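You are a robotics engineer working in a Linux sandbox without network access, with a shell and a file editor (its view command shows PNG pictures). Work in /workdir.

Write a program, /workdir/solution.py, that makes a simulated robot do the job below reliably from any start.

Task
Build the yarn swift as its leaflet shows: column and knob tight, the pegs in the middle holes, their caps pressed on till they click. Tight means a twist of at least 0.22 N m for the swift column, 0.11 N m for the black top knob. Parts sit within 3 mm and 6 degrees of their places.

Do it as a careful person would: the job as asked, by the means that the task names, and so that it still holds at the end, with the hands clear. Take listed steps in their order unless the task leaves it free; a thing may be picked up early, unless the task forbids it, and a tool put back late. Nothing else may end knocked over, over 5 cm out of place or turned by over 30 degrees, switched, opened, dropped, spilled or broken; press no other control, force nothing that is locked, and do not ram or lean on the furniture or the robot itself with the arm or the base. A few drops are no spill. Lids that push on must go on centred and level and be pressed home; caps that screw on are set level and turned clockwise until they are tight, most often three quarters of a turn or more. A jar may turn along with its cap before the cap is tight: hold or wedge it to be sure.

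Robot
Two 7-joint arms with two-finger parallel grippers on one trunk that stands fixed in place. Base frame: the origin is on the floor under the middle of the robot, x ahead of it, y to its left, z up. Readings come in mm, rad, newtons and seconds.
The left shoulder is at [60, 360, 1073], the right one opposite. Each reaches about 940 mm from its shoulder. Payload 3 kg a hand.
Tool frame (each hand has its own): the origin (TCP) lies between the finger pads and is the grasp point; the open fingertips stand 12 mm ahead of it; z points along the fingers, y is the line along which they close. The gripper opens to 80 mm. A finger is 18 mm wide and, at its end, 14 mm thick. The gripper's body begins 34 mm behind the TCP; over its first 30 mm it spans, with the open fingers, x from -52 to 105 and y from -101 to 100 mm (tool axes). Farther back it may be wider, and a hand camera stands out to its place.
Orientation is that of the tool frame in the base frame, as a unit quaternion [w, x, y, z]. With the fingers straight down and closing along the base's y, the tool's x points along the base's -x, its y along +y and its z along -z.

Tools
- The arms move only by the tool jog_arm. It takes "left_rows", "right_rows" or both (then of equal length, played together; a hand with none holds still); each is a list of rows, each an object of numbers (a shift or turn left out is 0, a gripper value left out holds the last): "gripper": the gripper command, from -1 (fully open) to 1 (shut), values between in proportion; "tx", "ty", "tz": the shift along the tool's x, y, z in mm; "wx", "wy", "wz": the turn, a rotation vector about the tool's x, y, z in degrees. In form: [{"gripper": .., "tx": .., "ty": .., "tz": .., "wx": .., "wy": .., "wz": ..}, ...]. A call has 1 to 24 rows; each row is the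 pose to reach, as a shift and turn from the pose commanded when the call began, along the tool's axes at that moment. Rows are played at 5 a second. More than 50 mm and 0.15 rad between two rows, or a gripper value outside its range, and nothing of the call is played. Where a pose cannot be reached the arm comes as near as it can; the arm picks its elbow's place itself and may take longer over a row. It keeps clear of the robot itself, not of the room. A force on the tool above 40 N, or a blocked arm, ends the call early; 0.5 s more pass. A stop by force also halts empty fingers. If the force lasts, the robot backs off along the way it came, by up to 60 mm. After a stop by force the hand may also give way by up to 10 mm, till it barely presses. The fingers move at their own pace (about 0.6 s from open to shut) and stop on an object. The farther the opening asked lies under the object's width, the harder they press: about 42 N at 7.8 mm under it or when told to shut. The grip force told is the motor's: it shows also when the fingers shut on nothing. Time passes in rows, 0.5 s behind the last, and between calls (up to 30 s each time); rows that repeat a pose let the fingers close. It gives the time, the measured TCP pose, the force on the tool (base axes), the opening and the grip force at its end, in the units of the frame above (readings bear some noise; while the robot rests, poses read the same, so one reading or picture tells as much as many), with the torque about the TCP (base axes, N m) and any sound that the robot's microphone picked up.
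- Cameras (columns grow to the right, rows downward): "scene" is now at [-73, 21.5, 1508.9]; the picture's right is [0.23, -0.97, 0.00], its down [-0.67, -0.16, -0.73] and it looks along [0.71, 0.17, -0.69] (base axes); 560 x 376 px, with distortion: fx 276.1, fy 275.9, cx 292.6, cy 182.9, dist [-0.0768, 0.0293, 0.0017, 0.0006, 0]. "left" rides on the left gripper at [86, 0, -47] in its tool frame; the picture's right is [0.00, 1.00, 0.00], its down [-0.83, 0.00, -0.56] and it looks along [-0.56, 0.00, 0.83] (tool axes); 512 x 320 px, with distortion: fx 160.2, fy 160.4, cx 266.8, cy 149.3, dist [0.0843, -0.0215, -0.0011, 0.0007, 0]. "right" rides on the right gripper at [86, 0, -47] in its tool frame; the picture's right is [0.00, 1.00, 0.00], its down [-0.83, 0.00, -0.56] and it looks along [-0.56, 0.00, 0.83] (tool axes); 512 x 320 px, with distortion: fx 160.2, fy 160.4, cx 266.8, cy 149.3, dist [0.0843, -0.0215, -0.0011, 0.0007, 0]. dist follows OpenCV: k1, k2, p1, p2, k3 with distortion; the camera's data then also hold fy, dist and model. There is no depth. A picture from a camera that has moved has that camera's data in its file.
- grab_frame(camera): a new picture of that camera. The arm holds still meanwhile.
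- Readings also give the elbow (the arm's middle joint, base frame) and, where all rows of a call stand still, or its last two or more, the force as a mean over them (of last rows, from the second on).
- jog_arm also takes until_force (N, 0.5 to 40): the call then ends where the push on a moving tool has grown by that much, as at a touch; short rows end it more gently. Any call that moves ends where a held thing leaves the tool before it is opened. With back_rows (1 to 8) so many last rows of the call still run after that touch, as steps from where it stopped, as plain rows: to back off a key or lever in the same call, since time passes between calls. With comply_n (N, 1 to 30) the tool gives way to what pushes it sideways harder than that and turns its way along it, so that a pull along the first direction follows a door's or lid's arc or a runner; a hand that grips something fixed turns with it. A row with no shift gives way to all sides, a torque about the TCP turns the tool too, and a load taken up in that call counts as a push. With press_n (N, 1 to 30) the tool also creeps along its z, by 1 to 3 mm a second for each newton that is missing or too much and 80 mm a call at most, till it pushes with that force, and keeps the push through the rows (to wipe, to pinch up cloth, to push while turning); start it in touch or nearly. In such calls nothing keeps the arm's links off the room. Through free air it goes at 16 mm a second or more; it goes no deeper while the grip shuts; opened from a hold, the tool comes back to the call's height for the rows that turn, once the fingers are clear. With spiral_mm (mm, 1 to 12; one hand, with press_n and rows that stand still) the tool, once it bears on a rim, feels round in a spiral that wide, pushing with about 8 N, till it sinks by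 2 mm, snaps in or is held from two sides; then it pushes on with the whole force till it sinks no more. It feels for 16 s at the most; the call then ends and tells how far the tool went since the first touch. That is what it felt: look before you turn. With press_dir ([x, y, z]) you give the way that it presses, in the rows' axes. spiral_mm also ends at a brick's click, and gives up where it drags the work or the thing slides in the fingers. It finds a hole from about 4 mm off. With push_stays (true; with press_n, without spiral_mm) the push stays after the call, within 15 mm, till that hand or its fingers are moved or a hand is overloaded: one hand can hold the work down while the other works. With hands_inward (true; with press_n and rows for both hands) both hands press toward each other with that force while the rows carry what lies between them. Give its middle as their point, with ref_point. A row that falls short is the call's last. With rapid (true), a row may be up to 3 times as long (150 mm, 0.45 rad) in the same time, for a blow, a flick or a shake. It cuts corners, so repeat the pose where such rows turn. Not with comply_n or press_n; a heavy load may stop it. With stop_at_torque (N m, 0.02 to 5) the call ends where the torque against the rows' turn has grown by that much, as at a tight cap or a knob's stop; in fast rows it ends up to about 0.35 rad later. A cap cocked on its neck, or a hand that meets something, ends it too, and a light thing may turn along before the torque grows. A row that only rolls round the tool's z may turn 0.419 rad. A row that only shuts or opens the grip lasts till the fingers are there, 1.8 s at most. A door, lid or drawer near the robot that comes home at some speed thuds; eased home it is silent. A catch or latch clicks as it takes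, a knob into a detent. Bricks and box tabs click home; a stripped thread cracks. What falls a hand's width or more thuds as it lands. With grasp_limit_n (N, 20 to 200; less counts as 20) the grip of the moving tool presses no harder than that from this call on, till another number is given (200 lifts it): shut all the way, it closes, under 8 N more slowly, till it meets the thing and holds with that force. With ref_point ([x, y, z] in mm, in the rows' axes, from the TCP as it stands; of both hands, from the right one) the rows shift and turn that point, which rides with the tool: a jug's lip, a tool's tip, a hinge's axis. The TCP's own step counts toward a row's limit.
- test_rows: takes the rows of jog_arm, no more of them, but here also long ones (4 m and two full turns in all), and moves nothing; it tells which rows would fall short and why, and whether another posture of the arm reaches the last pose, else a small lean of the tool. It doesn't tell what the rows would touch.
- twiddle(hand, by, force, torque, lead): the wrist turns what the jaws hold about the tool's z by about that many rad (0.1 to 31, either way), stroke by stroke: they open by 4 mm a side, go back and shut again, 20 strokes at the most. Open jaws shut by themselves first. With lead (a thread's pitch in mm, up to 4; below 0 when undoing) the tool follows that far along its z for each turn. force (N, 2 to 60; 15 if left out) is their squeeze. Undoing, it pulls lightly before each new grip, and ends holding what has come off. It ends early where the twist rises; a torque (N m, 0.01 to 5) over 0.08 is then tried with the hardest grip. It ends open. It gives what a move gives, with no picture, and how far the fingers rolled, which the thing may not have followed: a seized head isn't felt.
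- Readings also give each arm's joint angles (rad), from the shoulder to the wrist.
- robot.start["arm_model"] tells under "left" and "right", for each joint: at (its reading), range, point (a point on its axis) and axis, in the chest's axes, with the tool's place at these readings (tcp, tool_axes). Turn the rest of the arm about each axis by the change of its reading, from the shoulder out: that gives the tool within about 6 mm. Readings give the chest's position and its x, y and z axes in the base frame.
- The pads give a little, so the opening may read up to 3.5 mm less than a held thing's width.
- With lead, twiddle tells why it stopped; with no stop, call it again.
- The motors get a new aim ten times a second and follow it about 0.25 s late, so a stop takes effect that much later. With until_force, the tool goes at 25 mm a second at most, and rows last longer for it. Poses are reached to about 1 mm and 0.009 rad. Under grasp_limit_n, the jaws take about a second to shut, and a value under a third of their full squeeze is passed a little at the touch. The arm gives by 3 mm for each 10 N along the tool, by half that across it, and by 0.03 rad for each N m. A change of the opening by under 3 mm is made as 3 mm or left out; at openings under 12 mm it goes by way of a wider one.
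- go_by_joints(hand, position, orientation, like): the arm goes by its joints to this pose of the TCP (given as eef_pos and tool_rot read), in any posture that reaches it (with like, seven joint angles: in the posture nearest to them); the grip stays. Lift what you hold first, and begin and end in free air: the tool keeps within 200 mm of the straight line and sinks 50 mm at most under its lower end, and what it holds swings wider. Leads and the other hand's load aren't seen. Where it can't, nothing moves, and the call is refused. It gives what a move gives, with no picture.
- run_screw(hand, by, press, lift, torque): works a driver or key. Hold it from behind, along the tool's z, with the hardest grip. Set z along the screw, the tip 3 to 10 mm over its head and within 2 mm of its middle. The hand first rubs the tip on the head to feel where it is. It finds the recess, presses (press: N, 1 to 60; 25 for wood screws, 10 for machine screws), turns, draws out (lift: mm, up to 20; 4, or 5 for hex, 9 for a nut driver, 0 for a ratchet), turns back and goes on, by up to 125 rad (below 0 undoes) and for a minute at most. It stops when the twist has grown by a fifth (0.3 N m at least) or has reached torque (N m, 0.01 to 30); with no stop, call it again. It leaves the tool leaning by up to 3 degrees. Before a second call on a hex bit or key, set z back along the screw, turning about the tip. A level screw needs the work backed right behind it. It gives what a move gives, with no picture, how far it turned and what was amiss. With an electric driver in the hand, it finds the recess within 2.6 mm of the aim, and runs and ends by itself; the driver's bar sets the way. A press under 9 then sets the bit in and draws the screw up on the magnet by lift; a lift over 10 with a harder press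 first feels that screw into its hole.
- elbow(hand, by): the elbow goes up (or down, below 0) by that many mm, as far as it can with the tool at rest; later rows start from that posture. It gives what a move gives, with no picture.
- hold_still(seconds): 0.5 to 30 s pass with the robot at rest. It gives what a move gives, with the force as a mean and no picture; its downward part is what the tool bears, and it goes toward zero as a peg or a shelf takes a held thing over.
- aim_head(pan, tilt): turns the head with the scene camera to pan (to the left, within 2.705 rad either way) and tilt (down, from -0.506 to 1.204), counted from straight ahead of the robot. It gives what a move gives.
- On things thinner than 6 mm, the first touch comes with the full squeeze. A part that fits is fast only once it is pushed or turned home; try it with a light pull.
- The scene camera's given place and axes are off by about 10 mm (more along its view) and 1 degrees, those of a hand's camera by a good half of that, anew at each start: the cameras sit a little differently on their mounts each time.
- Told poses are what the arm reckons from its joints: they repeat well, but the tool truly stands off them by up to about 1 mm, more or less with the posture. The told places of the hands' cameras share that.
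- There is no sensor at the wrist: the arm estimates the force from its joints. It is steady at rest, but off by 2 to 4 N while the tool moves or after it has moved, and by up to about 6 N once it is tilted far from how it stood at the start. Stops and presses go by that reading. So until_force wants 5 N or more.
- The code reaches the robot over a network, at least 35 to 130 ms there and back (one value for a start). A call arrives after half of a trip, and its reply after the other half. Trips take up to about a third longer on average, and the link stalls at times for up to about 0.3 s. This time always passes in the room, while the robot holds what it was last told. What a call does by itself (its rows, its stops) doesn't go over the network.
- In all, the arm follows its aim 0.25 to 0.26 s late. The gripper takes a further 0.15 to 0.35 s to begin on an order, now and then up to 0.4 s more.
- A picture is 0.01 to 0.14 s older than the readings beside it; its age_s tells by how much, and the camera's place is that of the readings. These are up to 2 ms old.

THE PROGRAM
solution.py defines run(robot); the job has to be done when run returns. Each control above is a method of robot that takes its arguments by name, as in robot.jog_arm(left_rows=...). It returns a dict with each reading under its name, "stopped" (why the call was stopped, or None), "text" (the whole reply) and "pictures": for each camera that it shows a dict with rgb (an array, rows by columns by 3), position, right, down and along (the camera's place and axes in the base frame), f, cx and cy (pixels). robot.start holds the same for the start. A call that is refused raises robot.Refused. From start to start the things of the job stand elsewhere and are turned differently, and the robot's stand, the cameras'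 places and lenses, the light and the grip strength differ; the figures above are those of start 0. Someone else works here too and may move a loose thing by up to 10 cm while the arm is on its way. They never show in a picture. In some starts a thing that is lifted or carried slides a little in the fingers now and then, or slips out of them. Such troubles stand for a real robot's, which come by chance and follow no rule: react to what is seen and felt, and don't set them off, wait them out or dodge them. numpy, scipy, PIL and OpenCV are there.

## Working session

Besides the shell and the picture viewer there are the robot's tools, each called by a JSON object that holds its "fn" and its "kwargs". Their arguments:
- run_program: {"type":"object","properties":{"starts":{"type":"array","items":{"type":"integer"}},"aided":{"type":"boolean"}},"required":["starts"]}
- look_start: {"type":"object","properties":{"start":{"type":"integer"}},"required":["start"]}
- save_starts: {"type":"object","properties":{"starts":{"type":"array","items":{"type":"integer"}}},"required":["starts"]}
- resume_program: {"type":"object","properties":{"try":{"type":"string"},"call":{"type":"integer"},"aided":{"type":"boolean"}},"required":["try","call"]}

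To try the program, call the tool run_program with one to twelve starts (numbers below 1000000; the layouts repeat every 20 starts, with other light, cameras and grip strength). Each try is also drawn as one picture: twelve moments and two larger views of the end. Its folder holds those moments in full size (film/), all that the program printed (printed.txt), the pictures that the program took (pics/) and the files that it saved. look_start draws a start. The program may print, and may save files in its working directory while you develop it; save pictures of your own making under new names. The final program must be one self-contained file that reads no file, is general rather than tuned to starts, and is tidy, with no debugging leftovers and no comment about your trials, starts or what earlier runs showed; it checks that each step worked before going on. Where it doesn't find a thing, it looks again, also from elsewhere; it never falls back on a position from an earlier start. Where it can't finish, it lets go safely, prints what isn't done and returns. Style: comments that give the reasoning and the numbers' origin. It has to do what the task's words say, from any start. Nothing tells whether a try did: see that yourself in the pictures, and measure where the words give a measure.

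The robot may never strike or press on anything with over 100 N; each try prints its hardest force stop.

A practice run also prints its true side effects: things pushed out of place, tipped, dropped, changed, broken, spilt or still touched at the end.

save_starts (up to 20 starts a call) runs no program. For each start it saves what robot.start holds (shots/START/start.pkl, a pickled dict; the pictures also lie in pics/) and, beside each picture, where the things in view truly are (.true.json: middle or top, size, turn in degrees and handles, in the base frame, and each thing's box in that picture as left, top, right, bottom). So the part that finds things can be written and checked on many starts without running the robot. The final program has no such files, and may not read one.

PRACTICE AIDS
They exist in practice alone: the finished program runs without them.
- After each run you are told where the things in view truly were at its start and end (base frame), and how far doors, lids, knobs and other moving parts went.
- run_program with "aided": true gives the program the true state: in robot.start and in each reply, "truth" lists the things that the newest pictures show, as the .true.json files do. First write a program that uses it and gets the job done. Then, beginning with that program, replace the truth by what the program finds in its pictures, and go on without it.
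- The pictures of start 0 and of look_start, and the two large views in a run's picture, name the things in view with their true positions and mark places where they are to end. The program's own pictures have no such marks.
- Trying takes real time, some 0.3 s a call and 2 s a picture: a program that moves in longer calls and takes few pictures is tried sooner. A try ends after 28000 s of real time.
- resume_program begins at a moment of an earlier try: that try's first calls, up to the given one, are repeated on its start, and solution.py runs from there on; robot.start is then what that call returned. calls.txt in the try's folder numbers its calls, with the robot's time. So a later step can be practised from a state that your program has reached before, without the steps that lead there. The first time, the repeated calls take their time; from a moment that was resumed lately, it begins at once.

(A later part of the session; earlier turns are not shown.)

```bash
cd /workdir; cat src/i_plan.py
```

```text
# ---------------------------------------------------------------------------- planning

# The leaflet's steps, with each part's seats in the studded foot's frame.  The heights follow
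# from the parts: feet 22, column 40, ring 6, arms 20; the knob stops on the spindle's shoulder.
QUARTERS = [k * math.pi / 2 for k in range(4)]
SEATS = {STUDDED_FOOT: [flat(0, 0, 0, 0)], CROSS_FOOT: [flat(0, 0, math.pi / 2, 0)],
         COLUMN: [flat(0, 0, 0, 22)], RING: [flat(0, 0, 0, 62)], PALE_ARM: [flat(0, 0, 0, 68)],
         DARK_ARM: [flat(0, 0, math.pi / 2, 68)], WASHER: [flat(0, 0, 0, 88)],
         KNOB: [flat(0, 0, 0, 93)],
         PEG: [flat(*PEG_CIRCLE * heading(a)[:2], a, 76) for a in QUARTERS],
         CAP: [flat(*PEG_CIRCLE * heading(a)[:2], a, 148) for a in QUARTERS]}
ORDER = list(SEATS)
YAWS = np.arange(24) * 15 * DEG
TURNS = np.array([flat(0, 0, yaw, 0) for yaw in YAWS])
TILTS = (0, -8, -13, -18, -23, -30, -37, -43, 10, 18, 25, 31, 37, 43, 47, 51)    # degrees
DRAG_LEANS = ((0, 0), (-20, 0), (20, 0), (35, 0), (0, 12), (0, -12))    # tilt and roll in degrees
SPOTS = box_points(range(30, 360, 20), range(30, 650, 20), [0])
WIDE = 44.0    # an opening that clears the column's and the knob's rims by 5 a side
LIFT = 40.0    # takes the swift's feet over any part that lies on the bench


@functools.cache
def grips(kind):
    """Upright tool poses that hold a part fit for mounting, in the part's frame."""
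    return TURNS[::12 if kind.is_bar else 1] @ tool_pose((0, 0, kind.grip_height), 0)


def leaning_grip(kind, tilt, stretch):
    """A grip on a round part by a hand that leans, to reach farther or to clear something.  The
    part stays 4.5 inside the pads' edges; with `stretch` it is as far out as that allows."""
    c, s = math.cos(tilt), abs(math.sin(tilt))
    height = max(kind.grip_height, 12 * c + 9 * s + 0.5)
    top = kind.band[1]
    # These count outward from the fingertip's lowest corner.
    middle, least = 9 * c - 12 * s, 4.5 * (1 - s)
    most = min(18 * c - 4.5, (top - 4 - (height - 12 * c - 9 * s)) * c / (s + 1e-6))
    out = max(least, most if stretch else min(middle, most))
    return tool_pose(((out - middle) * (1 if tilt > 0 else -1), 0, height), 0, tilt)


@functools.cache
def moving_grips(kind):
    """Ways to take a part just to move it: (how, tool poses in its frame, their costs)."""
    if not kind.is_bar:
        styles = [(leaning_grip(kind, tilt * DEG, stretch), abs(tilt) + 25 * stretch)
                  for tilt in TILTS for stretch in (False, True)]
        turns = np.array([flat(0, 0, yaw, 0) for yaw in np.arange(0, 360, 3) * DEG])
        return [("carry", *zip(*[(turns @ grip, cost) for grip, cost in styles]))]
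    # Where the hand has no room at a bar's middle, it takes it farther out or leaning, with the
    # fingertips 10 under its top.  The bar would swing in such a grip, so it is dragged.
    end, drags = kind.size[0] / 2 - 6, []
    places = [x for x in np.linspace(-end, end, 21) if abs(x) > 22]    # clear of the notch
    for x, (tilt, roll) in itertools.product(places, DRAG_LEANS):
        tips = tool_pose((x, 0, kind.size[2] - 10 + 9 * abs(math.sin(tilt * DEG))), 0, tilt * DEG)
        drags.append((tips @ pose(rotation=rot((roll * DEG, 0, 0))) @ pose((0, 0, -12)),
                      40 + abs(x) / 3 + abs(tilt) + 5 * abs(roll)))
    return [("carry", [TURNS[::12] @ tool_pose((0, 0, 13), 0)], [0]),
            ("drag", *zip(*[(TURNS[::12] @ grip, cost) for grip, cost in drags]))]


def rightings(kind, lean, inner):
    """The ways to turn a tumbled part that is held with the tool tilted by `inner` to its axis:
    a name for the way, its cost and the lean that is left.  Close to the bench the hand tilts
    from -15 to 47 degrees, but to -47 with its camera beyond the edge.  Up to 37 degrees a part
    rights itself, unless it is a peg; one that is upside down is first laid on its side."""
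    most = 80 if kind.size[2] > 50 else 47
    for goal, least in itertools.product((0, 90) if lean > 110 * DEG else (0,), (-15, -47)):
        last = np.clip(inner / DEG - math.copysign(goal, inner), least, most)
        left = last - inner / DEG
        if abs(left) - goal <= (8 if goal else 0 if kind is PEG else 37):
            yield ("carry", goal, last < -15), 3 * abs(left) - 2 * goal, left * DEG


@functools.cache
def tumbled_grips(kind, lean):
    """Ways to take a round part that lies on its side or upside down.  It is righted by a hand
    that is tilted one way to take it and the other way to let it go.  Where there is no room for
    that, it is first shifted as it lies."""
    low, high, rest = kind.band[0] + 4, kind.band[1] - 4, resting(kind, lean)
    ways = collections.defaultdict(list)
    for z, tilt, turn in itertools.product({high, low, min(max(kind.grip_height, low), high)},
                                           np.multiply(TILTS, DEG),
                                           range(24) if lean == math.pi else (0, 12)):
        corner = np.array([-9 * np.sign(tilt), 0, 12])    # the fingertip's lowest one
        sunk = -apply(tool_pose((0, 0, 0), 0, tilt), corner)[2]
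        share = max(1 - (apply(rest, z * UP)[2] - 1.5) / sunk, 0)
        inner = wrap(tilt + (lean if turn == 12 else -lean))
        grip = tool_pose(z * UP, YAWS[turn], inner) @ pose(-share * corner)
        cost = abs(tilt) / DEG + abs(z - kind.grip_height)
        ways["shift", "across"].append((grip[None], cost, rest))
        for name, extra, left in rightings(kind, lean, inner):
            release = resting(kind, left) @ flat(0, 0, -YAWS[turn], 0)
            tips = apply(release @ grip, finger_points(kind.grip_width))[:, 2].min()
            ways[name].append((grip[None], cost + extra, raised(release, max(1.5 - tips, 0))))
    for yaw, tilt in itertools.product(YAWS[6::12], TILTS if kind.size[2] < 50 else ()):
        grip = inv(rest) @ tool_pose(Thing(kind, rest).middle + 4 * UP, yaw, tilt * DEG)
        ways["shift", "by its ends"].append((grip[None], 30 + abs(tilt), rest))
    return [(name[0], *zip(*found)) for name, found in ways.items()]


def ways_to_move(thing):
    """As moving_grips, however a thing lies, and with its poses over the place where it goes."""
    kind, lean = thing.kind, tilt_of(thing.pose)
    if not kind.is_bar and lean > 45 * DEG:
        return tumbled_grips(kind, lean)
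    ways = moving_grips(kind)
    if kind.is_bar and thing.fallen:
        # Up to 80 off its middle, the pads still hold a bar against its own weight.
        places = list(itertools.product(range(-80, 81, 10), (13, 19, 24), (0, -15, 15, 30)))
        ways = [("carry", [TURNS[::12] @ tool_pose((x, 0, z), 0, t * DEG) for x, z, t in places],
                 np.abs(places).sum(1))]
    return [(*way, [np.eye(4)] * len(way[1])) for way in ways]


def on_bench(bench, poses, points):
    spread = (inv(bench.frame) @ poses)[:, :2] @ np.insert(points, 3, 1, axis=1).T
    return (spread.min((1, 2)) > 0) & (spread[:, 1].max(1) < TABLE_WIDTH)


def opening_for(kind, bench):
    return kind.grip_width + 8 + 3 * bench.margin


@dataclass
class Move:
    hand: Hand
    thing: Thing
    target: Thing        # the same part where it is to go
    opening: float
    start: np.ndarray    # the tool's pose at either end
    end: np.ndarray
    how: str             # "mount", "carry", "shift", "drag" or, for the whole swift, "lift"
    release: np.ndarray = field(default_factory=lambda: np.eye(4))    # the part over its target

    def way(self):
        """Poses of the part and of the tool wherever the move has them down at the bench."""
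        start, end = self.thing.pose, self.target.pose
        if self.how != "drag":
            return np.array([level_frame(self.target, 0)]), np.array([self.start, self.end])
        turn = wrap(yaw_of(end) - yaw_of(start))
        way = np.array([shifted(swung(start, start[:3, 3], f * turn), f * (end - start)[:3, 3])
                        for f in np.linspace(0, 1, 18)])
        return way, way @ inv(start) @ self.start


class Plan:
    """Decides what to do next.  The bench is crowded and partly beyond an upright hand's reach,
    so it looks ahead to each part's turn; a part that couldn't be mounted from where it lies
    is first moved to where it can."""

    def __init__(self, bench, hands, fixed, loose, seats):
        self.bench, self.hands = bench, hands
        self.fixed, self.loose, self.seats = fixed, loose, seats
        self.known = {}    # mounting moves, by what stands on the bench

    def after(self, move):
        plan = copy.copy(self)
        plan.loose = [thing for thing in self.loose if thing is not move.thing]
        if move.how == "mount":
            plan.fixed = self.fixed + [move.target]
            plan.seats = [seat for seat in self.seats if seat is not move.target]
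        else:
            plan.loose.append(move.target)
        return plan

    def things_at(self, kind):
        """What else stands there at a kind's turn; of pegs and caps, any may be the last."""
        step, many = ORDER.index(kind), len(SEATS[kind]) > 1
        return (self.fixed + [seat for seat in self.seats if ORDER.index(seat.kind) < step + many]
                + [thing for thing in self.loose if ORDER.index(thing.kind) > step - many])

    def placings(self, seat, room):
        """For each hand that can work at a seat, the tool's pose there."""
        kind = seat.kind
        if kind.is_bar:
            wings = ground(kind, 6, 1)
            if room.riding(seat.pose[None], wings[np.abs(wings[:, 0]) > 34], 1)[0] < 0:
                return {}
        poses = raised(seat.pose, 14 if kind in (CROSS_FOOT, DARK_ARM) else 3) @ grips(kind)
        # The camera judges sideways offsets best, and along the arms the fingers can feel.
        askew = 4 * np.abs(TURNS[:, 1, 0]) if kind in (PEG, CAP) else 0.0
        ends = {hand: room.best(hand, poses, opening_for(kind, self.bench), askew)
                for hand in self.hands}
        return {hand: end for hand, end in ends.items() if end is not None}

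    def in_the_way(self, kind, poses, margin):
        """Where a part would lie on the ground of feet that are laid before its turn."""
        feet = [seat for seat in self.seats if seat.kind in ORDER[:min(2, ORDER.index(kind))]]
        return Room(self.bench, feet).riding(poses, ground(kind, margin, 1), 1) < 0

    def mounts(self, kind, things):
        """Moves that mount as many parts of a kind as possible, each on a seat of its own."""
        room, opening = Room(self.bench, self.things_at(kind)), opening_for(kind, self.bench)
        seats = [(seat, self.placings(seat, room)) for seat in self.seats if seat.kind is kind]
        covered = self.in_the_way(kind, np.array([thing.pose for thing in things]), 5)
        options = []
        for thing, is_covered in zip(things, covered):
            poses = level_frame(thing, kind.grip_height) @ grips(kind)
            starts = {hand: room.best(hand, poses, opening)
                      for hand in self.hands if not (is_covered or thing.fallen)}
            options.append([[Move(hand, thing, seat, opening, starts[hand], end, "mount")
                             for hand, end in ends.items() if starts.get(hand) is not None]
                            for seat, ends in seats])
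        return max(([row[k][0] for row, k in zip(options, order) if row[k]]
                    for order in itertools.permutations(range(len(seats)), len(things))), key=len)

    def ready(self):
        """The mounting moves that will be possible as things lie now."""
        moves = []
        for kind in ORDER:
            things = [thing for thing in self.loose if thing.kind is kind]
            key = frozenset([*self.things_at(kind), *things, len(things)])
            if things and key not in self.known:
                self.known[key] = self.mounts(kind, things)
            moves += self.known[key] if things else []
        return moves

    def waiting(self):
        ready = {move.thing for move in self.ready()}
        return sorted((thing for thing in self.loose if thing not in ready),
                      key=lambda thing: ORDER.index(thing.kind))

    def holds(self, thing, others):
        """The best ways for each hand to move a thing from among others, as (cost, move without
        its end), and the room that they fit in.  The margin is given up if need be."""
        ways = ways_to_move(thing)
        for bench in (self.bench, self.bench.tight):
            room, found = Room(bench, [other for other in others if other is not thing]), []
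            opening = opening_for(thing.kind, bench)
            for hand, (how, styles, costs, releases) in itertools.product(self.hands, ways):
                poses = (thing.pose @ np.array(styles)).reshape(-1, 4, 4)
                good = room.usable(hand, poses, opening, 2 * bench.margin).reshape(len(styles), -1)
                cost = np.array(costs)[:, None] + 5 * cramped(good, 5 * (not thing.kind.is_bar))
                cost = np.where(good, cost, np.inf).ravel()
                for k in np.argsort(cost)[:4 if how == "drag" or thing.fallen else 1]:
                    if cost[k] < np.inf:
                        found.append((cost[k], Move(hand, thing, None, opening, poses[k].copy(),
                                                    None, how, releases[k // good.shape[1]])))
            if found:
                break
        return found, room

    def spot_costs(self, thing, poses, room):
        """How bad each place is for a thing: far, cramped, in the way or useless at its turn."""
        kind = thing.kind
        cost = np.linalg.norm(poses[:, :3, 3] - thing.place, axis=1) / 4
        for margin, penalty in ((5, np.inf), (14, 60), (24, 30)):
            points, live = ground(kind, margin, 1), np.isfinite(cost)
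            cost[live] += np.where((room.riding(poses[live], points, 1) < 0)
                                   | ~on_bench(self.bench, poses[live], points), penalty, 0)
        live = np.isfinite(cost)
        later = Room(self.bench, [other for other in self.things_at(kind) if other is not thing])
        taken = [move.target for move in self.ready() if move.thing is not thing]
        seats = [seat for seat in self.seats if seat.kind is kind and seat not in taken]
        tools = (poses[live, None] @ grips(kind)).reshape(-1, 4, 4)
        ways = sum((later.clear(hand, tools, opening_for(kind, self.bench) + 4, 15.0)
                    for hand in {hand for seat in seats for hand in self.placings(seat, later)}),
                   np.zeros(len(tools))).reshape(-1, len(grips(kind))).mean(1)
        cost[live] += (np.where(ways > 0, 150 * np.maximum(0.3 - ways, 0), 500)
                       + 700 * self.in_the_way(kind, poses[live], 12))
        return cost

    def lying_costs(self, thing, poses, room):
        """The same for a tumbled part that is only shifted: it may roll a little, and has to be
        righted from there."""
        kind, lean = thing.kind, tilt_of(thing.pose)
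        points, cost = ground(kind, kind.size[2] / 2 + 8, 1, 3), np.full(len(poses), np.inf)
        free = (room.riding(poses, points, 1) > 0) & on_bench(self.bench, poses, 1.5 * points)
        takes = np.vstack([grip for how, styles, *_ in tumbled_grips(kind, lean)
                           for grip in styles if how == "carry"])
        takes = resting(kind, lean) @ takes[::math.ceil(len(takes) / 8)]
        tools = (poses[free, None] @ takes).reshape(-1, 4, 4)
        ways = sum(room.usable(hand, tools, opening_for(kind, self.bench) + 8, 20.0)
                   for hand in self.hands).reshape(-1, len(takes)).mean(1)
        cost[free] = np.where(ways > 0, 600 - 100 * ways, np.inf)
        return cost + np.linalg.norm(poses[:, :3, 3] - thing.place, axis=1) / 4

    def relays(self, thing, spacing):
        """Moves of a thing to free places that lie that far apart, the most promising first."""
        kind = thing.kind
        holds, room = self.holds(thing, self.fixed + self.loose)
        if not holds:
            return
        places = apply(self.bench.frame, SPOTS).repeat(len(YAWS), 0)
        turns = np.tile(wrap(YAWS), len(SPOTS))

        def on_the_way(chosen, share):
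            poses = np.tile(np.eye(4), (len(places[chosen]), 1, 1))
            yaws = yaw_of(thing.pose) + share * turns[chosen]
            poses[:, :3, :3] = Rotation.from_rotvec(np.outer(yaws, UP)).as_matrix()
            poses[:, :3, 3] = thing.place + share * (places[chosen] - thing.place)
            return poses

        poses = on_the_way(slice(None), 1.0)
        alike = poses.reshape(len(SPOTS), -1, 4, 4)[:, :12 if kind.is_bar else 1]
        upright = self.spot_costs(thing, alike.reshape(-1, 4, 4), room).reshape(len(SPOTS), -1)
        upright = np.tile(upright, len(YAWS) // upright.shape[1]).ravel()
        lying = functools.cache(lambda: self.lying_costs(thing, poses, room))
        costs, held = [], [move.release @ inv(thing.pose) @ move.start for _, move in holds]
        for (extra, move), grip in zip(holds, held):
            hand, dragged = move.hand, move.how == "drag"
            cost = lying() if move.how == "shift" else upright
            good = np.isfinite(cost) & (np.abs(turns) < (1.6 if dragged else 4))
            good[good] = room.usable(hand, poses[good] @ grip, move.opening, 10.0)
            for share in np.arange(0.06, 1, 0.06) if dragged else ():
                # At first the bar may still be touching something.
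                way, points = on_the_way(good, share), ground(kind, -5 * (share < 0.2), 1)
                good[good] = (room.clear(hand, way @ grip, move.opening, 0.0)
                              & (room.riding(way, points, 0) > 0))
            costs.append(np.where(good, cost + extra + (10 + 30 * dragged) * np.abs(turns), np.inf))
        costs = np.array(costs)
        while np.isfinite(costs.min()):
            k, place = np.unravel_index(costs.argmin(), costs.shape)
            move = replace(holds[k][1], end=poses[place] @ held[k])
            move.target = Thing(kind, poses[place].copy())
            if move.how == "shift":
                move.target.pose, move.release = poses[place] @ move.release, np.eye(4)
            yield move
            costs[:, np.linalg.norm(places - places[place], axis=1) < spacing] = np.inf

    def allows(self, move, thing):
        """Whether a move can be made with that thing standing by."""
        room, (way, tools) = Room(self.bench.tight, [thing]), move.way()
        return (room.clear(move.hand, tools, move.opening + 4, 0.0).all()
                and room.riding(way, ground(move.thing.kind, 4, 1), 0).min() > 0)

    def improves(self, move, by=1):
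        return len(self.after(move).waiting()) <= len(self.waiting()) - by

    def remedy(self, thing):
        """Moves of a thing, one or else two, after which fewer parts wait."""
        for move in itertools.islice(self.relays(thing, 50), 3):
            if self.improves(move):
                return [move]
        for move in itertools.islice(self.relays(thing, 80), 3):
            plan = self.after(move)
            for second in itertools.islice(plan.relays(move.target, 50), 1):
                if len(plan.after(second).waiting()) < len(self.waiting()):
                    return [move, second]
        return []

    def without(self, things):
        plan = copy.copy(self)
        plan.loose = [thing for thing in self.loose if thing not in things]
        return plan

    def ways_for(self, thing):
        """The moves that make a thing ready: none if it is, None if there are none."""
        return [] if thing not in self.waiting() else self.remedy(thing) or None

    def make_room(self, thing):
        """A move of one of the parts that keep a thing waiting.  They are found by taking all
        others off in thought and putting back each one that still leaves a way."""
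        blockers = sorted((t for t in self.loose if t is not thing and not t.racked),
                          key=lambda other: -apart(other.pose, thing.pose))
        moves = self.without(blockers).ways_for(thing)
        if moves is None:
            return None
        for other in list(blockers):
            plan = self.without([t for t in blockers if t is not other])
            still = all(self.allows(move, other) for move in moves) and plan.serves(moves, thing)
            again = moves if still else plan.ways_for(thing)
            if again is not None:
                moves = again
                blockers.remove(other)
        for other in reversed(blockers):
            rest = [t for t in blockers if t is not other]
            for move in itertools.islice(self.relays(other, 45), 25):
                if (all(self.allows(later, move.target) for later in moves)
                        and self.after(move).without(rest).serves(moves, thing)
                        and self.improves(move, 0)):
                    return move
        return None

    def serves(self, moves, thing):
        """Whether a thing is ready after these moves of it."""
        plan = functools.reduce(Plan.after, moves, self)
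        return (moves[-1].target if moves else thing) not in plan.waiting()

    def next_move(self):
        waiting = self.waiting()
        mount = next((move for move in self.ready() if move.thing.kind is self.seats[0].kind), None)
        hops = []
        for thing in waiting:
            moves = [] if thing.racked else self.remedy(thing)
            if len(moves) == 1 or moves and thing.fallen:
                return moves[0]
            hops.append(moves)
        # The others may go on waiting, as the bench empties, unless this step builds over them.
        for thing, moves in zip(waiting, hops):
            if mount is None or not self.holds(thing, self.fixed + [mount.target])[0]:
                move = moves[0] if moves else self.make_room(thing)
                if move:
                    return move
        rescues = (move for thing in waiting if thing.fallen for move in self.relays(thing, 50))
        return mount or next(rescues, None)

    def places_for(self, built):
        """Shifts by which the swift could be carried off, each with the plan after it."""
        bars = np.vstack([apply(bar.pose, ground(bar.kind, 8, 1))
                          for bar in built + self.seats if bar.kind.is_bar])
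        feet, rack = bars[bars[:, 2] < TABLE_Z + 20], [t for t in self.fixed if t not in built]
        room = Room(self.bench, rack + self.loose)
        for shift in (apply(self.bench.frame, SPOTS) - feet.mean(0)) * (1, 1, 0):
            way = np.array([pose(shift)] + [pose(f * shift + LIFT * UP) for f in spaced(1, 0.1)])
            if on_bench(self.bench, way[:1], feet)[0] and room.riding(way, bars, 1).min() > 0:
                fixed, seats = ([Thing(t.kind, way[0] @ t.pose, t.present) for t in things]
                                for things in (built, self.seats))
                yield shift, Plan(self.bench, self.hands, rack + fixed, self.loose, seats)

    def burden(self, centre):
        """How many parts wait, weighed by whether a hand can take them and has room to spare."""
        return sum(1 + 3 * (not self.holds(thing, self.fixed + self.loose)[0])
                   + max(1 - math.dist(thing.place, centre) / 260, 0) for thing in self.waiting())

    def lift(self):
        """A move of the whole swift, by its knob or its spindle, to a near place where the work
        can go on.  That frees a part that has dropped close to it."""
        built = [thing for thing in self.fixed if thing.kind is not RACK]
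        handles = [thing for kind in (KNOB, COLUMN) for thing in built if thing.kind is kind]
        if not handles:
            return None
        # The fingertips stay just over the highest part that the spindle carries.
        handle, flats = handles[0], (CROSS_FOOT, RING, PALE_ARM, WASHER)
        height = max(handle.kind.grip_height,
                     max(t.top for t in built if t.kind in flats) + 13 - handle.place[2])
        tools = handle.pose @ TURNS @ tool_pose((0, 0, height), 0)
        here = Room(self.bench, self.fixed + self.loose)
        rated = [(plan.burden(built[0].place + shift) + np.linalg.norm(shift) / 1000, shift, plan)
                 for shift, plan in self.places_for(built)]
        for _, shift, plan in sorted(rated, key=lambda item: item[0])[:8]:
            there = Room(self.bench, plan.fixed + plan.loose)
            for hand in self.hands if plan.next_move() else ():
                fits = tools[there.usable(hand, shifted(tools, shift), WIDE, 20.0)]
                start = here.best(hand, fits, WIDE) if len(fits) else None
                if start is not None:
                    return Move(hand, handle, None, WIDE, start, shifted(start, shift), "lift")
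        return None

    def rehearse(self, most):
        """The moves to the end, if it takes no more than that many besides mounting."""
        plan, moves = self, []
        while plan.loose:
            move = plan.next_move()
            if move is None or sum(m.how != "mount" for m in moves + [move]) > most:
                return None
            moves.append(move)
            plan = plan.after(move)
        return moves


def seats_at(site):
    return [Thing(kind, site @ seat, False) for kind in ORDER for seat in SEATS[kind]]


def choose_site(bench, hands, fixed, loose):
    """Where to build: the place from which the job can be rehearsed in the fewest moves."""
    foot = next(thing for thing in loose if thing.kind is STUDDED_FOOT)
    grid = itertools.product(range(105, 250, 15), range(200, 540, 20), YAWS[:12])
    sites = np.array([foot.pose] + [bench.frame @ flat(x, y, yaw, 0) for x, y, yaw in grid])
    pegs = [thing for thing in loose if thing.kind is PEG]
    room = Room(bench, fixed + pegs)
    feet = [apply(SEATS[kind][0], ground(kind, 8, 1)) for kind in (STUDDED_FOOT, CROSS_FOOT)]
    arms = np.vstack([apply(SEATS[kind][0], ground(kind, 10)) for kind in (PALE_ARM, DARK_ARM)])
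    sites = sites[on_bench(bench, sites, np.vstack(feet))
                  & (room.riding(sites, np.vstack([*feet, arms]), 1) > 0)]

    def reach(hand, places):
        return hand.posture(np.array([tool_pose(m[:3, 3], 0) for m in places])).slack

    # Each peg needs a hand that reaches both it and a hole.
    can = sum((reach(hand, [raised(peg.pose, 57) for peg in pegs]) > 4)[:, None, None]
              & np.array([reach(hand, sites @ raised(seat, 57)) > 8 for seat in SEATS[PEG]])
              for hand in hands)
    matched = np.any([can[range(4), order].all(0) for order in itertools.permutations(range(4))], 0)
    sites = sites[matched & (reach(hands[0], sites) > 30)]
    # A first, rough count of the parts that would be built over.
    cost = np.linalg.norm(sites[:, :3, 3] - foot.place, axis=1) / 1000
    for thing in loose:
        step = ORDER.index(thing.kind)
        if thing.kind not in (STUDDED_FOOT, PEG):
            over = np.vstack([*feet[:step], *[arms * (1, 1, 0) + UP] * (step > 5)])
            cost += (Room(bench, [thing]).riding(sites, over, 1) < 0) * (1 + thing.kind.is_bar)
    plans = []
    for site in sites[np.argsort(cost)]:
        if len(plans) < 30 and all(apart(site, other) > 35 or abs(yaw_of(inv(other) @ site)) > 0.4
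                                   for other, _ in plans):
            plans.append((site, Plan(bench, hands, fixed, loose, seats_at(site))))
    if not plans:
        raise Trouble("there is no place to build within reach of the pegs")
    plans.sort(key=lambda item: len(item[1].waiting()))
    best, most = None, 12
    for count, (site, plan) in enumerate(plans):
        if best is not None and (len(plan.waiting()) > most or count > 5):
            break
        moves = plan.rehearse(most)
        if moves:
            best, most = site, len(moves) - len(loose) - 1
    return plans[0][0] if best is None else best
```

```bash
cd /workdir; cat src/j_swift.py src/k_survey.py
```

```text
# ---------------------------------------------------------------------------- the swift

# What each part sits on, and how far it can shift and turn there: the holes and notches are
# about 0.8 wider than what goes in them, and the arms spin and rock on the ring.
BEARERS = {CROSS_FOOT: [STUDDED_FOOT], COLUMN: [STUDDED_FOOT], RING: [COLUMN], PALE_ARM: [COLUMN],
           DARK_ARM: [PALE_ARM], WASHER: [COLUMN], KNOB: [COLUMN], PEG: [PALE_ARM, DARK_ARM],
           CAP: [PEG]}
PLAY = {kind: np.array([0.3, 0.3, 0.2, 0, 0, 0]) for kind in ORDER} | {
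    STUDDED_FOOT: np.array([4, 4, 0.3, 0, 0, 3 * DEG]),
    CROSS_FOOT: np.array([0.3, 0.3, 0.2, 0, 0, DEG]),
    PALE_ARM: np.array([0.3, 0.3, 0.3, DEG, DEG, 4 * DEG]),
    DARK_ARM: np.array([0.2, 0.2, 0.2, 0, 0.5 * DEG, DEG]),
    PEG: np.array([0.3, 0.3, 0.3, 2 * DEG, 2 * DEG, 0])}
# The threads' pitches, and the turns from where a part first rests on its thread to its seat.
THREADS = {COLUMN: (1.25, 4.0), KNOB: (1.0, 6.0)}


class Swift:
    """All seats of the swift, filled or not, each riding on the part that bears it."""

    def __init__(self, site):
        self.site, self.parts = site, seats_at(site)
        self.foot, self.bearer, self.offset = self.parts[0], {}, {}
        for part in self.parts[1:]:
            offsets = {other: apply(inv(other.pose), part.place) for other in self.parts
                       if other.kind in BEARERS[part.kind]}
            bearer = min(offsets, key=lambda other: np.abs(offsets[other][:2]) @ (1, 2))
            self.bearer[part], self.offset[part] = bearer, offsets[bearer]
        self.rise = {kind: math.prod(thread) for kind, thread in THREADS.items()}    # left to screw
        self.leaning = []    # pegs that the last fit saw wedged in their holes

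    def part(self, kind):
        return next(part for part in self.parts if part.kind is kind)

    def built(self):
        return [part for part in self.parts if part.present]

    def empty_seats(self):
        return [part for part in self.parts if not part.present]

    def with_riders(self, part):
        return [part] + [rider for other in self.parts if self.bearer.get(other) is part
                         for rider in self.with_riders(other)]

    def outermost(self):
        """The parts that nothing holds down yet."""
        built = self.built()
        return [part for part in built if part.kind in (PEG, built[-1].kind)
                and not any(rider.present for rider in self.with_riders(part)[1:])]

    def poses_if(self, part, new_pose):
        """Where a part and its riders would be if it moved."""
        change = new_pose @ inv(part.pose)
        return {rider: change @ rider.pose for rider in self.with_riders(part)}

    def settle(self):
        """Puts each part upright in the middle of its play; only turns are kept."""
        base = self.foot.pose if self.foot.present else self.site
        put(self.poses_if(self.foot, flat(*base[:2, 3], yaw_of(base))))
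        for part, bearer in self.bearer.items():
            offset = self.offset[part] + part.present * self.rise.get(part.kind, 0) * UP
            turn = rot(UP * yaw_of(inv(bearer.pose) @ part.pose))
            put(self.poses_if(part, bearer.pose @ pose(offset, turn)))

    def likeliest_turn(self, views, scene, bars, movers, most):
        """The poses of some parts after that turn about the column, of up to so many degrees,
        which lays the bars best on their colours."""
        known, rated = {part: part.pose for part in movers}, []
        for angle in np.arange(-most, most + 1, 3) * DEG:
            poses = {part: swung(m, self.foot.place, angle) for part, m in known.items()}
            put(poses)
            rated.append((sum(tint(views, bar, scene) for bar in bars) - 0.1 * abs(angle), poses))
        put(known)
        return max(rated, key=lambda item: item[0])[1]

    def fit(self, views, scene):
        """Corrects all poses.  Feet or arms that the pictures hardly bear out have probably
        turned, and such a peg probably leans."""
        def doubted(part, least=0.42):
            return Evidence(views, part, scene).denies(least)

        self.settle()
        built, schedules = self.built(), (FROM_NEAR, FROM_AFAR)
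        groups, play = [self.with_riders(p) for p in built], [PLAY[p.kind] for p in built]
        best_fit(views, groups, scene, play, schedules)
        feet, arms = self.parts[:2], [self.part(PALE_ARM), self.part(DARK_ARM)]
        for bars, movers, most in ((feet, feet, 45), (arms, self.with_riders(arms[0]), 180)):
            bars = [bar for bar in bars if bar.present]
            if any(map(doubted, bars)):
                turned = self.likeliest_turn(views, scene, bars, movers, most)
                best_fit(views, groups, scene, play, schedules, ({}, turned))
        pegs = [part for part in built if part.kind is PEG]
        for peg in pegs:
            if doubted(peg, 0.5):
                # A peg pivots in the mouth of its hole, 12 over its bottom, and rises as it leans.
                leans = [pose(12 * UP, rot(lean * DEG * heading(way))) @ pose((lean / 3 - 12) * UP)
                         for lean in (7, 14) for way in YAWS[::3]]
                best_fit(views, [self.with_riders(peg)], scene, PLAY[PEG] * (3, 3, 5, 2, 2, 0),
                         [FROM_NEAR], [{}] + [self.poses_if(peg, peg.pose @ m) for m in leans])
        self.leaning = [peg for peg in pegs if tilt_of(peg.pose) > 5 * DEG
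                        and Evidence(views, peg, scene).edges > 0.4]

    def askew(self):
        """How far the arms are turned: while parts are still to come, from where room was
        planned for them, and in the end from lying along the feet."""
        wanted = self.site if self.empty_seats() else self.foot.pose
        return wrap(yaw_of(self.part(PALE_ARM).pose) - yaw_of(wanted), math.pi / 2)


# ---------------------------------------------------------------------------- the survey

BARS = [CROSS_FOOT, STUDDED_FOOT, PALE_ARM, DARK_ARM]
SMALL_PARTS = [COLUMN, KNOB, RING, WASHER, CAP, CAP, CAP, CAP]
KIT = [*BARS, *SMALL_PARTS, RACK, PEG, PEG, PEG, PEG]
# Where each hand looks from, in the bench's frame: x, y, height and the camera's heading.
OVERVIEWS = {"left": ((90, 540, 230, 0), (110, 300, 230, 0), (260, 440, 180, 0)),
             "right": ((90, 230, 230, 0), (130, 20, 200, 0), (310, 60, 160, 10 * DEG))}
UNSEEN = Kind("anything", Shape().bar(TABLE_DEPTH, TABLE_WIDTH, 95), None,
              (TABLE_DEPTH, TABLE_WIDTH, 95), 0, 0)


def parking(hand):
    """Beside the body, clear of the bench, of the other arm and of the head's view."""
    return tool_pose((360, 470 * hand.side, 1040), 0)


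class Survey:
    """Finds the bench, calibrates the hands' cameras and finds every part."""

    def __init__(self, robot):
        self.robot = robot
        self.hands = [Hand(robot, name) for name in HANDS]
        self.bench, self.things = None, []
        self.busy = None    # the hand that is over the bench

    def scene(self):
        return [self.bench.leaflet, *self.things]

    def room(self, *left_out):
        return Room(self.bench, [t for t in self.things if t not in left_out])

    def unseen_room(self):
        """The room as it must be taken while any part may stand anywhere."""
        middle = self.bench.frame @ pose((TABLE_DEPTH / 2, TABLE_WIDTH / 2, 0))
        return Room(self.bench, self.things + [Thing(UNSEEN, middle)])

    def busy_first(self):
        return sorted(self.hands, key=lambda hand: hand is not self.busy)

    def hand_for(self, place):
        """The busy hand if it reaches a place with ease, else the one that reaches it better."""
        return max(self.busy_first(),
                   key=lambda hand: min(hand.posture(tool_pose(place, 0)).slack, 40))

    def go(self, hand, goal, room, width=None):
        """Takes a hand to a pose, once the other one has made way."""
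        if self.busy not in (None, hand):
            self.park(room)
        self.busy = hand
        first, *corners = room.route(hand, goal, max(hand.opening, width or 0))
        # The fingers only move once they are clear of everything.
        if math.dist(first[:3, 3], hand.aim[:3, 3]) > 1:
            hand.move(first)
        hand.raise_elbow()
        hand.move(*corners, width=width)

    def park(self, room):
        if self.busy is not None:
            self.go(self.busy, parking(self.busy), room)
            self.busy = None

    def look(self, hand):
        return hand.look().balance(self.bench)

    def look_from(self, hand, x, y, height, yaw):
        """A picture from as near to this place as the hand can get; none if it can't."""
        room = self.unseen_room()
        goal = tool_pose(apply(self.bench.frame, (x, y, height)), yaw + yaw_of(self.bench.frame))
        goal = drawn_in(hand, goal, 25.0)
        for back, up in sorted(itertools.product((0, 30, 60, 100), (0, 35, 70, 105)), key=sum):
            m = shifted(goal, up * UP - back * self.bench.frame[:3, 0])
            if room.clear(hand, m[None], 80, above=18.0)[0]:
                self.go(hand, m, room, 80)
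                return [self.look(hand)]
        return []

    def look_near(self, place, hand=None):
        """Close pictures of a place from all round, as far as the wrist turns."""
        hand = hand or self.hand_for(place)
        x, y, _ = apply(inv(self.bench.frame), place)
        bearing = hand.bearing(place) - yaw_of(self.bench.frame)
        return [view for turn in (90, 0, -90, -180)
                for view in self.look_from(hand, x, y, 130, bearing + hand.side * turn * DEG)]

    def overview(self, hand):
        return [view for place in OVERVIEWS[hand.name] for view in self.look_from(hand, *place)]

    def more_views(self):
        """Rounds of further pictures, each from a new side; the first round is empty."""
        yield []
        for yaw in (0, 80 * DEG, -80 * DEG):
            yield [view for y in (70, 330, 590) for x in (270, 120) for view in self.look_from(
                self.hand_for(apply(self.bench.frame, (x, y, 0))), x, y, 150, yaw)]

    def missing(self, kinds):
        kinds = list(kinds)
        for thing in self.things:
            if thing.kind in kinds:
                kinds.remove(thing.kind)
        return kinds

    def find_bench(self):
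        start = self.robot.start
        views = [View(start["pictures"][hand.name], Hand(self.robot, hand.name))
                 for hand in self.hands]
        for hand in self.hands:
            hand.move(parking(hand), step=45.0)
        pan, tilt = start["head pan, tilt"]
        for turn in (0.0, 0.3, -0.3):
            if turn:
                self.robot.aim_head(pan=pan + turn, tilt=tilt)
            views.append(View(self.robot.grab_frame(camera="scene")["pictures"]["scene"]))
            score, frame = likeliest_bench(views)
            if score > 3:
                break
        # Until the cameras are calibrated, the bench may be 30 mm off and the leaflet upright.
        self.bench = Bench(frame, leaflet_on(frame, 3 * DEG), 15.0)

    def calibrate(self, hand):
        """Fits the camera's mount.  As the wrist turns, a wrong mount makes the bars seem to
        move, and at a wrong height they seem too long or too short."""
        views, bars = self.overview(hand), []
        for kind in BARS:
            bars += [guess for guess in guesses(views, self.bench, kind, 3)
                     if not any(overlaps(guess, other) for other in bars)][:1]
        if not bars:
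            raise Trouble("no bar of the swift shows on the bench")
        groups, scene = [[bar] for bar in bars], self.scene()
        adjust(views, groups, scene, 2 * LYING_FLAT, reaches=(8, 5))
        views += self.look_near(apply(self.bench.frame, (170, 330 + 90 * hand.side, 0)), hand)
        adjust(views, groups, scene, 2 * LYING_FLAT, hand, (20, 14, 10, 7, 5, 3))
        return views

    def fit_bench(self, views):
        top, leaflet = Thing(BENCH, self.bench.frame), leaflet_on(self.bench.frame, 11 * DEG)
        scene = [leaflet, *self.things]
        adjust(views, [[top, leaflet]], scene, np.array([20, 20, 0, 0, 0, 3 * DEG]),
               reaches=(12, 8, 5, 3))
        adjust(views, [[leaflet]], scene, np.array([5, 8, 0, 0, 5 * DEG, DEG]),
               reaches=(12, 8, 5, 3, 2))
        adjust(views, [[top]], scene, LYING_FLAT)
        self.bench = Bench(top.pose, leaflet, 2.0)

    def find_parts(self, views):
        self.things += find(views, self.bench, self.missing(BARS), self.scene())
        if self.missing([RACK]):
            self.things += find_rack(views, self.bench, self.scene())
        self.things += find(views, self.bench, self.missing(SMALL_PARTS), self.scene())

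    def survey(self):
        self.things, self.busy, views = [], None, []
        self.find_bench()
        for hand in self.hands:
            views += self.calibrate(hand)
            self.fit_bench(views)
        for more in self.more_views():
            views += more
            self.find_parts(views)
            if not self.missing(KIT):
                break
        else:
            raise Trouble(f"the {self.missing(KIT)[0].name} is nowhere to be seen")
        for hand in self.hands:
            own = [view for view in views if view.hand is hand]
            groups = [[thing] for thing in self.things if thing.kind is not RACK]
            adjust(own, groups, self.scene(), LYING_FLAT / 3, hand)
```

```bash
cd /workdir; cat src/l_skills.py
```

```text
# ---------------------------------------------------------------------------- handling parts

HIGH = 135.0       # an empty hand looks round from here, over any part that stands on the bench
HOVER = 14.0       # over a part's first contact; this clears the spindle's thread, 9 long
BLOCKED = 1.3      # the arm gives 0.3 mm per N, so this lag behind the aim means about 4 N
TOUCH = 12.0       # N, well over the 6 N by which the arm's force reading can be off
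# Heights over its seat where a part first meets the swift and where the fingers have it in.
# The arms rock 8 mm down under a peg or cap, so those show a miss only when taken deeper.
ENTRIES = {STUDDED_FOOT: (0, 0), CROSS_FOOT: (23, 9.5), COLUMN: (12, 5), RING: (31, 0.5),
           PALE_ARM: (25, 0.5), DARK_ARM: (20, 11), WASHER: (5, 0.5), KNOB: (9, 6),
           PEG: (12, -1), CAP: (8, -4)}
CIRCLES = [[radius * heading(k * math.pi / 4) for k in range(10)] for radius in (1, 1.7, 2.5)]
ASIDES = [(x, y, 0) for x, y in ((0, 0), (1.8, 0), (-1.8, 0), (0, 1.3), (0, -1.3), (3.5, 0),
                                 (-3.5, 0))]


class Changed(Trouble):
    """Things don't lie as was planned for, but it is known how they do."""


def holding(hand, part_pose, near):
    """The tool's pose that puts its load at a pose, as near to another as symmetry allows."""
    tool = part_pose @ inv(hand.load.pose)
    turn = yaw_and_lean(near)[0] - yaw_and_lean(tool)[0]
    if hand.load.kind.is_bar:
        turn = round(turn / math.pi) * math.pi
    return swung(tool, part_pose[:3, 3], turn)


def peg_slide(view, peg):
    """How far a held peg has slid down.  Its lower end hardly shows against the pale arm, but its
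    side is plain up to the shoulder, 72.7 high: there the log brightness changes by 0.28 or more
    within a millimetre, and by under 0.14 on the way up."""
    eye = apply(inv(peg.pose), view.camera[:3, 3])
    arc = [7 * heading(math.atan2(eye[1], eye[0]) + a) for a in np.linspace(-0.6, 0.6, 13)]
    heights = np.arange(view.tool[2, 3] - 20 - peg.place[2], 110, 0.25)
    uv, _ = view.project(apply(peg.pose, heights[:, None, None] * UP + arc))
    light = np.log(view.sample(uv) + 10).mean(-1)
    change = np.abs(np.median(light[4:] - light[:-4], axis=1))
    first = np.argmax(change > 0.2)
    return (72.7 - heights[first + 2 + change[first:first + 8].argmax()]) * (change.max() > 0.2)


class Handler(Survey):
    """Takes parts, moves them about the bench and sets them into their seats."""

    def __init__(self, robot):
        super().__init__(robot)
        self.swift = None
        self.forgotten = []    # things that are to be searched for, where they were last

    def loose(self):
        return [t for t in self.things if t.kind is not RACK and t not in self.swift.parts]

    def forget(self, thing):
        self.things.remove(thing)
        self.forgotten.append(Thing(thing.kind, thing.pose))
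        thing.present = thing not in self.swift.parts

    def lost(self, thing):
        self.forget(thing)
        return Trouble(f"the {thing.kind.name} doesn't show where it should be")

    def fit_loose(self, views, thing, schedules):
        if thing.racked:
            pegs = [other for other in self.loose() if other.racked]
            rack = [other for other in self.things if other.kind is RACK]
            best_fit(views, [rack + pegs] + [[peg] for peg in pegs], self.scene(),
                     [LYING_FLAT] + [PLAY[PEG]] * len(pegs), schedules)
        else:
            rise = 1.5 * thing.fallen * (len(views) > 1)    # it is less sure what that lies on
            nudge(views, thing, self.scene(), LYING_FLAT + (0, 0, rise, 0, 0, 0), schedules)
        return Evidence(views, thing, self.scene())

    def refit(self, views, thing):
        """Corrects a loose thing's pose, or raises Trouble if it isn't there."""
        evidence = self.fit_loose(views, thing, (FROM_NEAR, FROM_AFAR, (16, 12, *FROM_AFAR)))
        if evidence.score < 0.15 and evidence.edges < 0.5:
            raise self.lost(thing)

    def refit_swift(self, views, *checked):
        """Corrects the swift's poses, and checks that it and these parts of it are there."""
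        self.swift.fit(views, self.scene())
        found = {part: Evidence(views, part, self.scene()) for part in self.swift.built()}
        for part in checked:
            if found[part].denies():
                raise self.lost(part)
        if sum(evidence.seen * (evidence.edges - 0.3) for evidence in found.values()) < 0:
            raise Trouble("the swift doesn't show where it should be")

    def look_round(self, hand, target):
        """A picture, and a check that the other loose parts in it still lie where they did."""
        views = [self.look(hand)]
        for thing in self.loose():
            trial = Thing(thing.kind, thing.pose)
            scene = [other for other in self.scene() if other is not thing]
            nudge(views, trial, scene, LYING_FLAT / 2, [(3, 2)])
            if thing is not target and Evidence(views, trial, scene).denies():
                raise self.lost(thing)
        return views

    def grasp(self, move):
        """Takes hold of the part of a move, looking twice on the way down."""
        hand, thing, kind, planned = move.hand, move.thing, move.thing.kind, move.start
        grip = inv(level_frame(thing, kind.grip_height)) @ planned
        hover = max(25, thing.top + 22 - planned[2, 3])
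        self.go(hand, raised(planned, max(TABLE_Z + HIGH - planned[2, 3], hover + 20)),
                self.unseen_room(), move.opening)
        views, room = self.look_round(hand, thing), Room(self.bench.tight, self.room(thing).things)
        for last in (False, True):
            self.refit(views, thing)
            move.start = level_frame(thing, kind.grip_height) @ grip
            move.start[2, 3] = planned[2, 3]
            off = apart(move.start, planned)
            if off > 6 or off > 3 and not room.clear(hand, move.start[None], move.opening, 2.0)[0]:
                raise Changed(f"the {kind.name} lies a little elsewhere")
            if not last:
                hand.move(raised(move.start, hover), step=25)
                views = views * thing.fallen + [self.look(hand)]
        if not hand.glide(move.start, 5, until_force=TOUCH):
            raise Trouble(f"the fingers met something at the {kind.name}")
        hand.grip()
        if not (hand.holds(kind) or thing.fallen and -4 < hand.opening - kind.size[2] < 2):
            raise Trouble(f"the fingers closed to {hand.opening:.0f} mm on the {kind.name}")

    def take(self, move):
        hand, thing = move.hand, move.thing
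        self.grasp(move)
        # The pads centre the part, and square it up unless it lies tilted by itself.
        held = thing.pose if thing.fallen else level_frame(thing, thing.kind.grip_height)
        in_hand = inv(move.start) @ held
        in_hand[:3, 3] = apply(inv(hand.pose), held[:3, 3])
        in_hand[1, 3] -= Thing(thing.kind, in_hand).middle[1]
        hand.load = Thing(thing.kind, in_hand)
        self.things.remove(thing)
        self.look_at_load(hand, lifted=False)
        # Slowly at first: a peg has to come straight out of the rack.
        hand.move(raised(hand.aim, 20), step=7)

    def look_at_load(self, hand, lifted=True, shifts=True):
        """A picture, from which the load's pose in the fingers is corrected.  One camera hardly
        tells a shift along the pads from a slide down them.  So the shift is first measured
        while the part's height is known, and later pictures are searched for a slide first."""
        kind = hand.load.kind
        hand.check_load()
        view = self.look(hand)
        load, known = view.load[0], view.load[0].pose
        group = [Thing(kind, flat(*view.tool[:2, 3], yaw_of(view.tool), view.tool[2, 3]), False),
                 load]
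        turns = np.array([0.2, 1.5 if kind is PEG else 0.5, 0.5 * kind.is_bar]) * DEG
        if lifted and kind is PEG and view.tool[2, 2] < -0.99:
            load.pose = raised(known, -peg_slide(view, load))
        elif lifted:
            slid = max(view.tool[2, 3] - load.place[2] - kind.grip_height, 0)
            slides = np.arange(-slid, load.top + 12 - view.tool[2, 3], 2)
            best_fit([view], [group], self.scene(), [0.15, 0.3, 1, *turns], [(3, 2, 1.5)],
                     [{}] + [{load: raised(known, -slide)} for slide in slides])
        if abs(load.place[2] - known[2, 3]) < 1.5:
            load.pose = known
        if shifts:
            adjust([view], [group], self.scene(), [1 if lifted else 3, 0.3, 0.15, *turns])
        hand.load.pose = inv(view.tool) @ load.pose
        return view

    def put_down(self, hand, thing):
        """Notes that the hand's load has become that thing."""
        hand.load, thing.present = None, True
        self.things.append(thing)

    def withdraw(self, hand, thing):
        """Lifts the open hand off a thing and looks back at it."""
        hand.move(drawn_in(hand, raised(hand.aim, max(35, thing.top + 22 - hand.aim[2, 3])), 1.0),
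                  step=15)
        return [self.look(hand)]

    def set_down(self, move, anyhow=False):
        hand, target = move.hand, move.target
        self.go(hand, raised(holding(hand, target.pose @ move.release, move.end), 24), self.room())
        if move.thing.fallen:
            hand.check_load()
        else:
            self.look_at_load(hand)
        end = holding(hand, target.pose @ move.release, move.end)
        if target.racked:
            self.feel_in(hand, raised(end, 12), [2.5, 5], CIRCLES)
        hand.glide(raised(end, 0.3), 4, until_force=TOUCH)
        if hand.pose[2, 3] > end[2, 3] + 4 and not anyhow:
            raise Trouble(f"the {target.kind.name} met something on its way down")
        hand.grip(move.opening)
        self.put_down(hand, target)
        return self.withdraw(hand, target)

    def carry(self, move):
        self.take(move)
        views = self.set_down(move)
        if move.thing.fallen:
            self.forget(move.target)    # it may have toppled or rolled
        else:
            self.refit(views, move.target)

    def drag(self, move):
        hand, thing = move.hand, move.thing
        self.grasp(move)
        tools = raised(move.way()[1], 0.7)
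        arrived = hand.play([*tools, tools[-1]])
        now = raised(hand.pose @ inv(move.start) @ thing.pose, -0.7)
        thing.pose = flat(*now[:2, 3], yaw_of(now))
        hand.grip(move.opening)
        if not arrived:
            raise Trouble(f"the {thing.kind.name} met something as it was dragged")
        hand.retreat(70)
        self.refit([self.look(hand)], thing)

    def line_up(self, hand, seat, near):
        """Brings the load over its seat.  Returns the tool's pose at their first contact.  The
        load hides much of the seat, so that is seen from the side first; the last picture shows
        both, so that the camera's and the arm's own errors cancel."""
        def contact():
            entry = apply(seat.pose, (0, 0, ENTRIES[seat.kind][0]))
            return holding(hand, flat(*entry[:2], yaw_of(seat.pose), entry[2]), near)

        room = self.room()
        sides = raised(contact(), HOVER + 20) @ np.array([pose((0, y, 0)) for y in (50, -50, 0)])
        clear = room.clear(hand, sides, hand.opening, 3.0, 5.0, hand.load_points())
        self.go(hand, sides[clear | [False, False, True]][0], room)
        views = [self.look_at_load(hand)]
        self.refit_swift(views)
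        hand.move(raised(contact(), HOVER + 20), raised(contact(), HOVER), step=15)
        views.append(self.look_at_load(hand, shifts=False))    # the seat's edges would mislead
        self.refit_swift(views)
        if tilt_of(seat.pose) > 7 * DEG:
            raise Trouble(f"the seat of the {seat.kind.name} leans")
        return contact()

    def feel_in(self, hand, contact, depths, searches):
        """Lowers the load past its first contact.  Where it bears on a rim, it is led round
        under that light push till it drops in.  Returns whether it got down."""
        hand.move(raised(contact, 2), step=5)
        for depth in depths:
            goal = raised(contact, -depth)
            hand.glide(goal, 1.5)
            for search in searches:
                if hand.lag() > BLOCKED:
                    hand.play([shifted(goal, shift) for shift in search] + [goal] * 2)
            if hand.lag() > BLOCKED:
                return False
        return True

    def insert(self, hand, seat, near):
        """Sets the load into its seat, as far as the fingers take it.  A hole takes it from
        2 mm off; after a miss the aim is varied, first the way that the camera judges worst."""
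        kind = seat.kind
        for aside in ASIDES:
            contact = self.line_up(hand, seat, near) @ pose(aside)
            # However the arms are rocked, the end is reckoned from the level swift.
            depth = (ENTRIES[kind][0] - ENTRIES[kind][1]
                     + seat.place[2] - TABLE_Z - SEATS[kind][0][2, 3])
            if kind in (PEG, CAP):
                down = self.feel_in(hand, contact, [depth - 1], [])    # circles would spin the arms
            else:
                down = self.feel_in(hand, contact, np.arange(2.5, min(depth + 1, 8), 2.5), CIRCLES)
            if down:
                hand.glide(raised(contact, -depth), 4, until_force=TOUCH)
            hand.check_load()
            if down and hand.pose[2, 3] < contact[2, 3] - depth + 2.5:
                return
            hand.move(raised(contact, HOVER), step=5)
        raise Trouble(f"the {kind.name} didn't go onto its seat")
```

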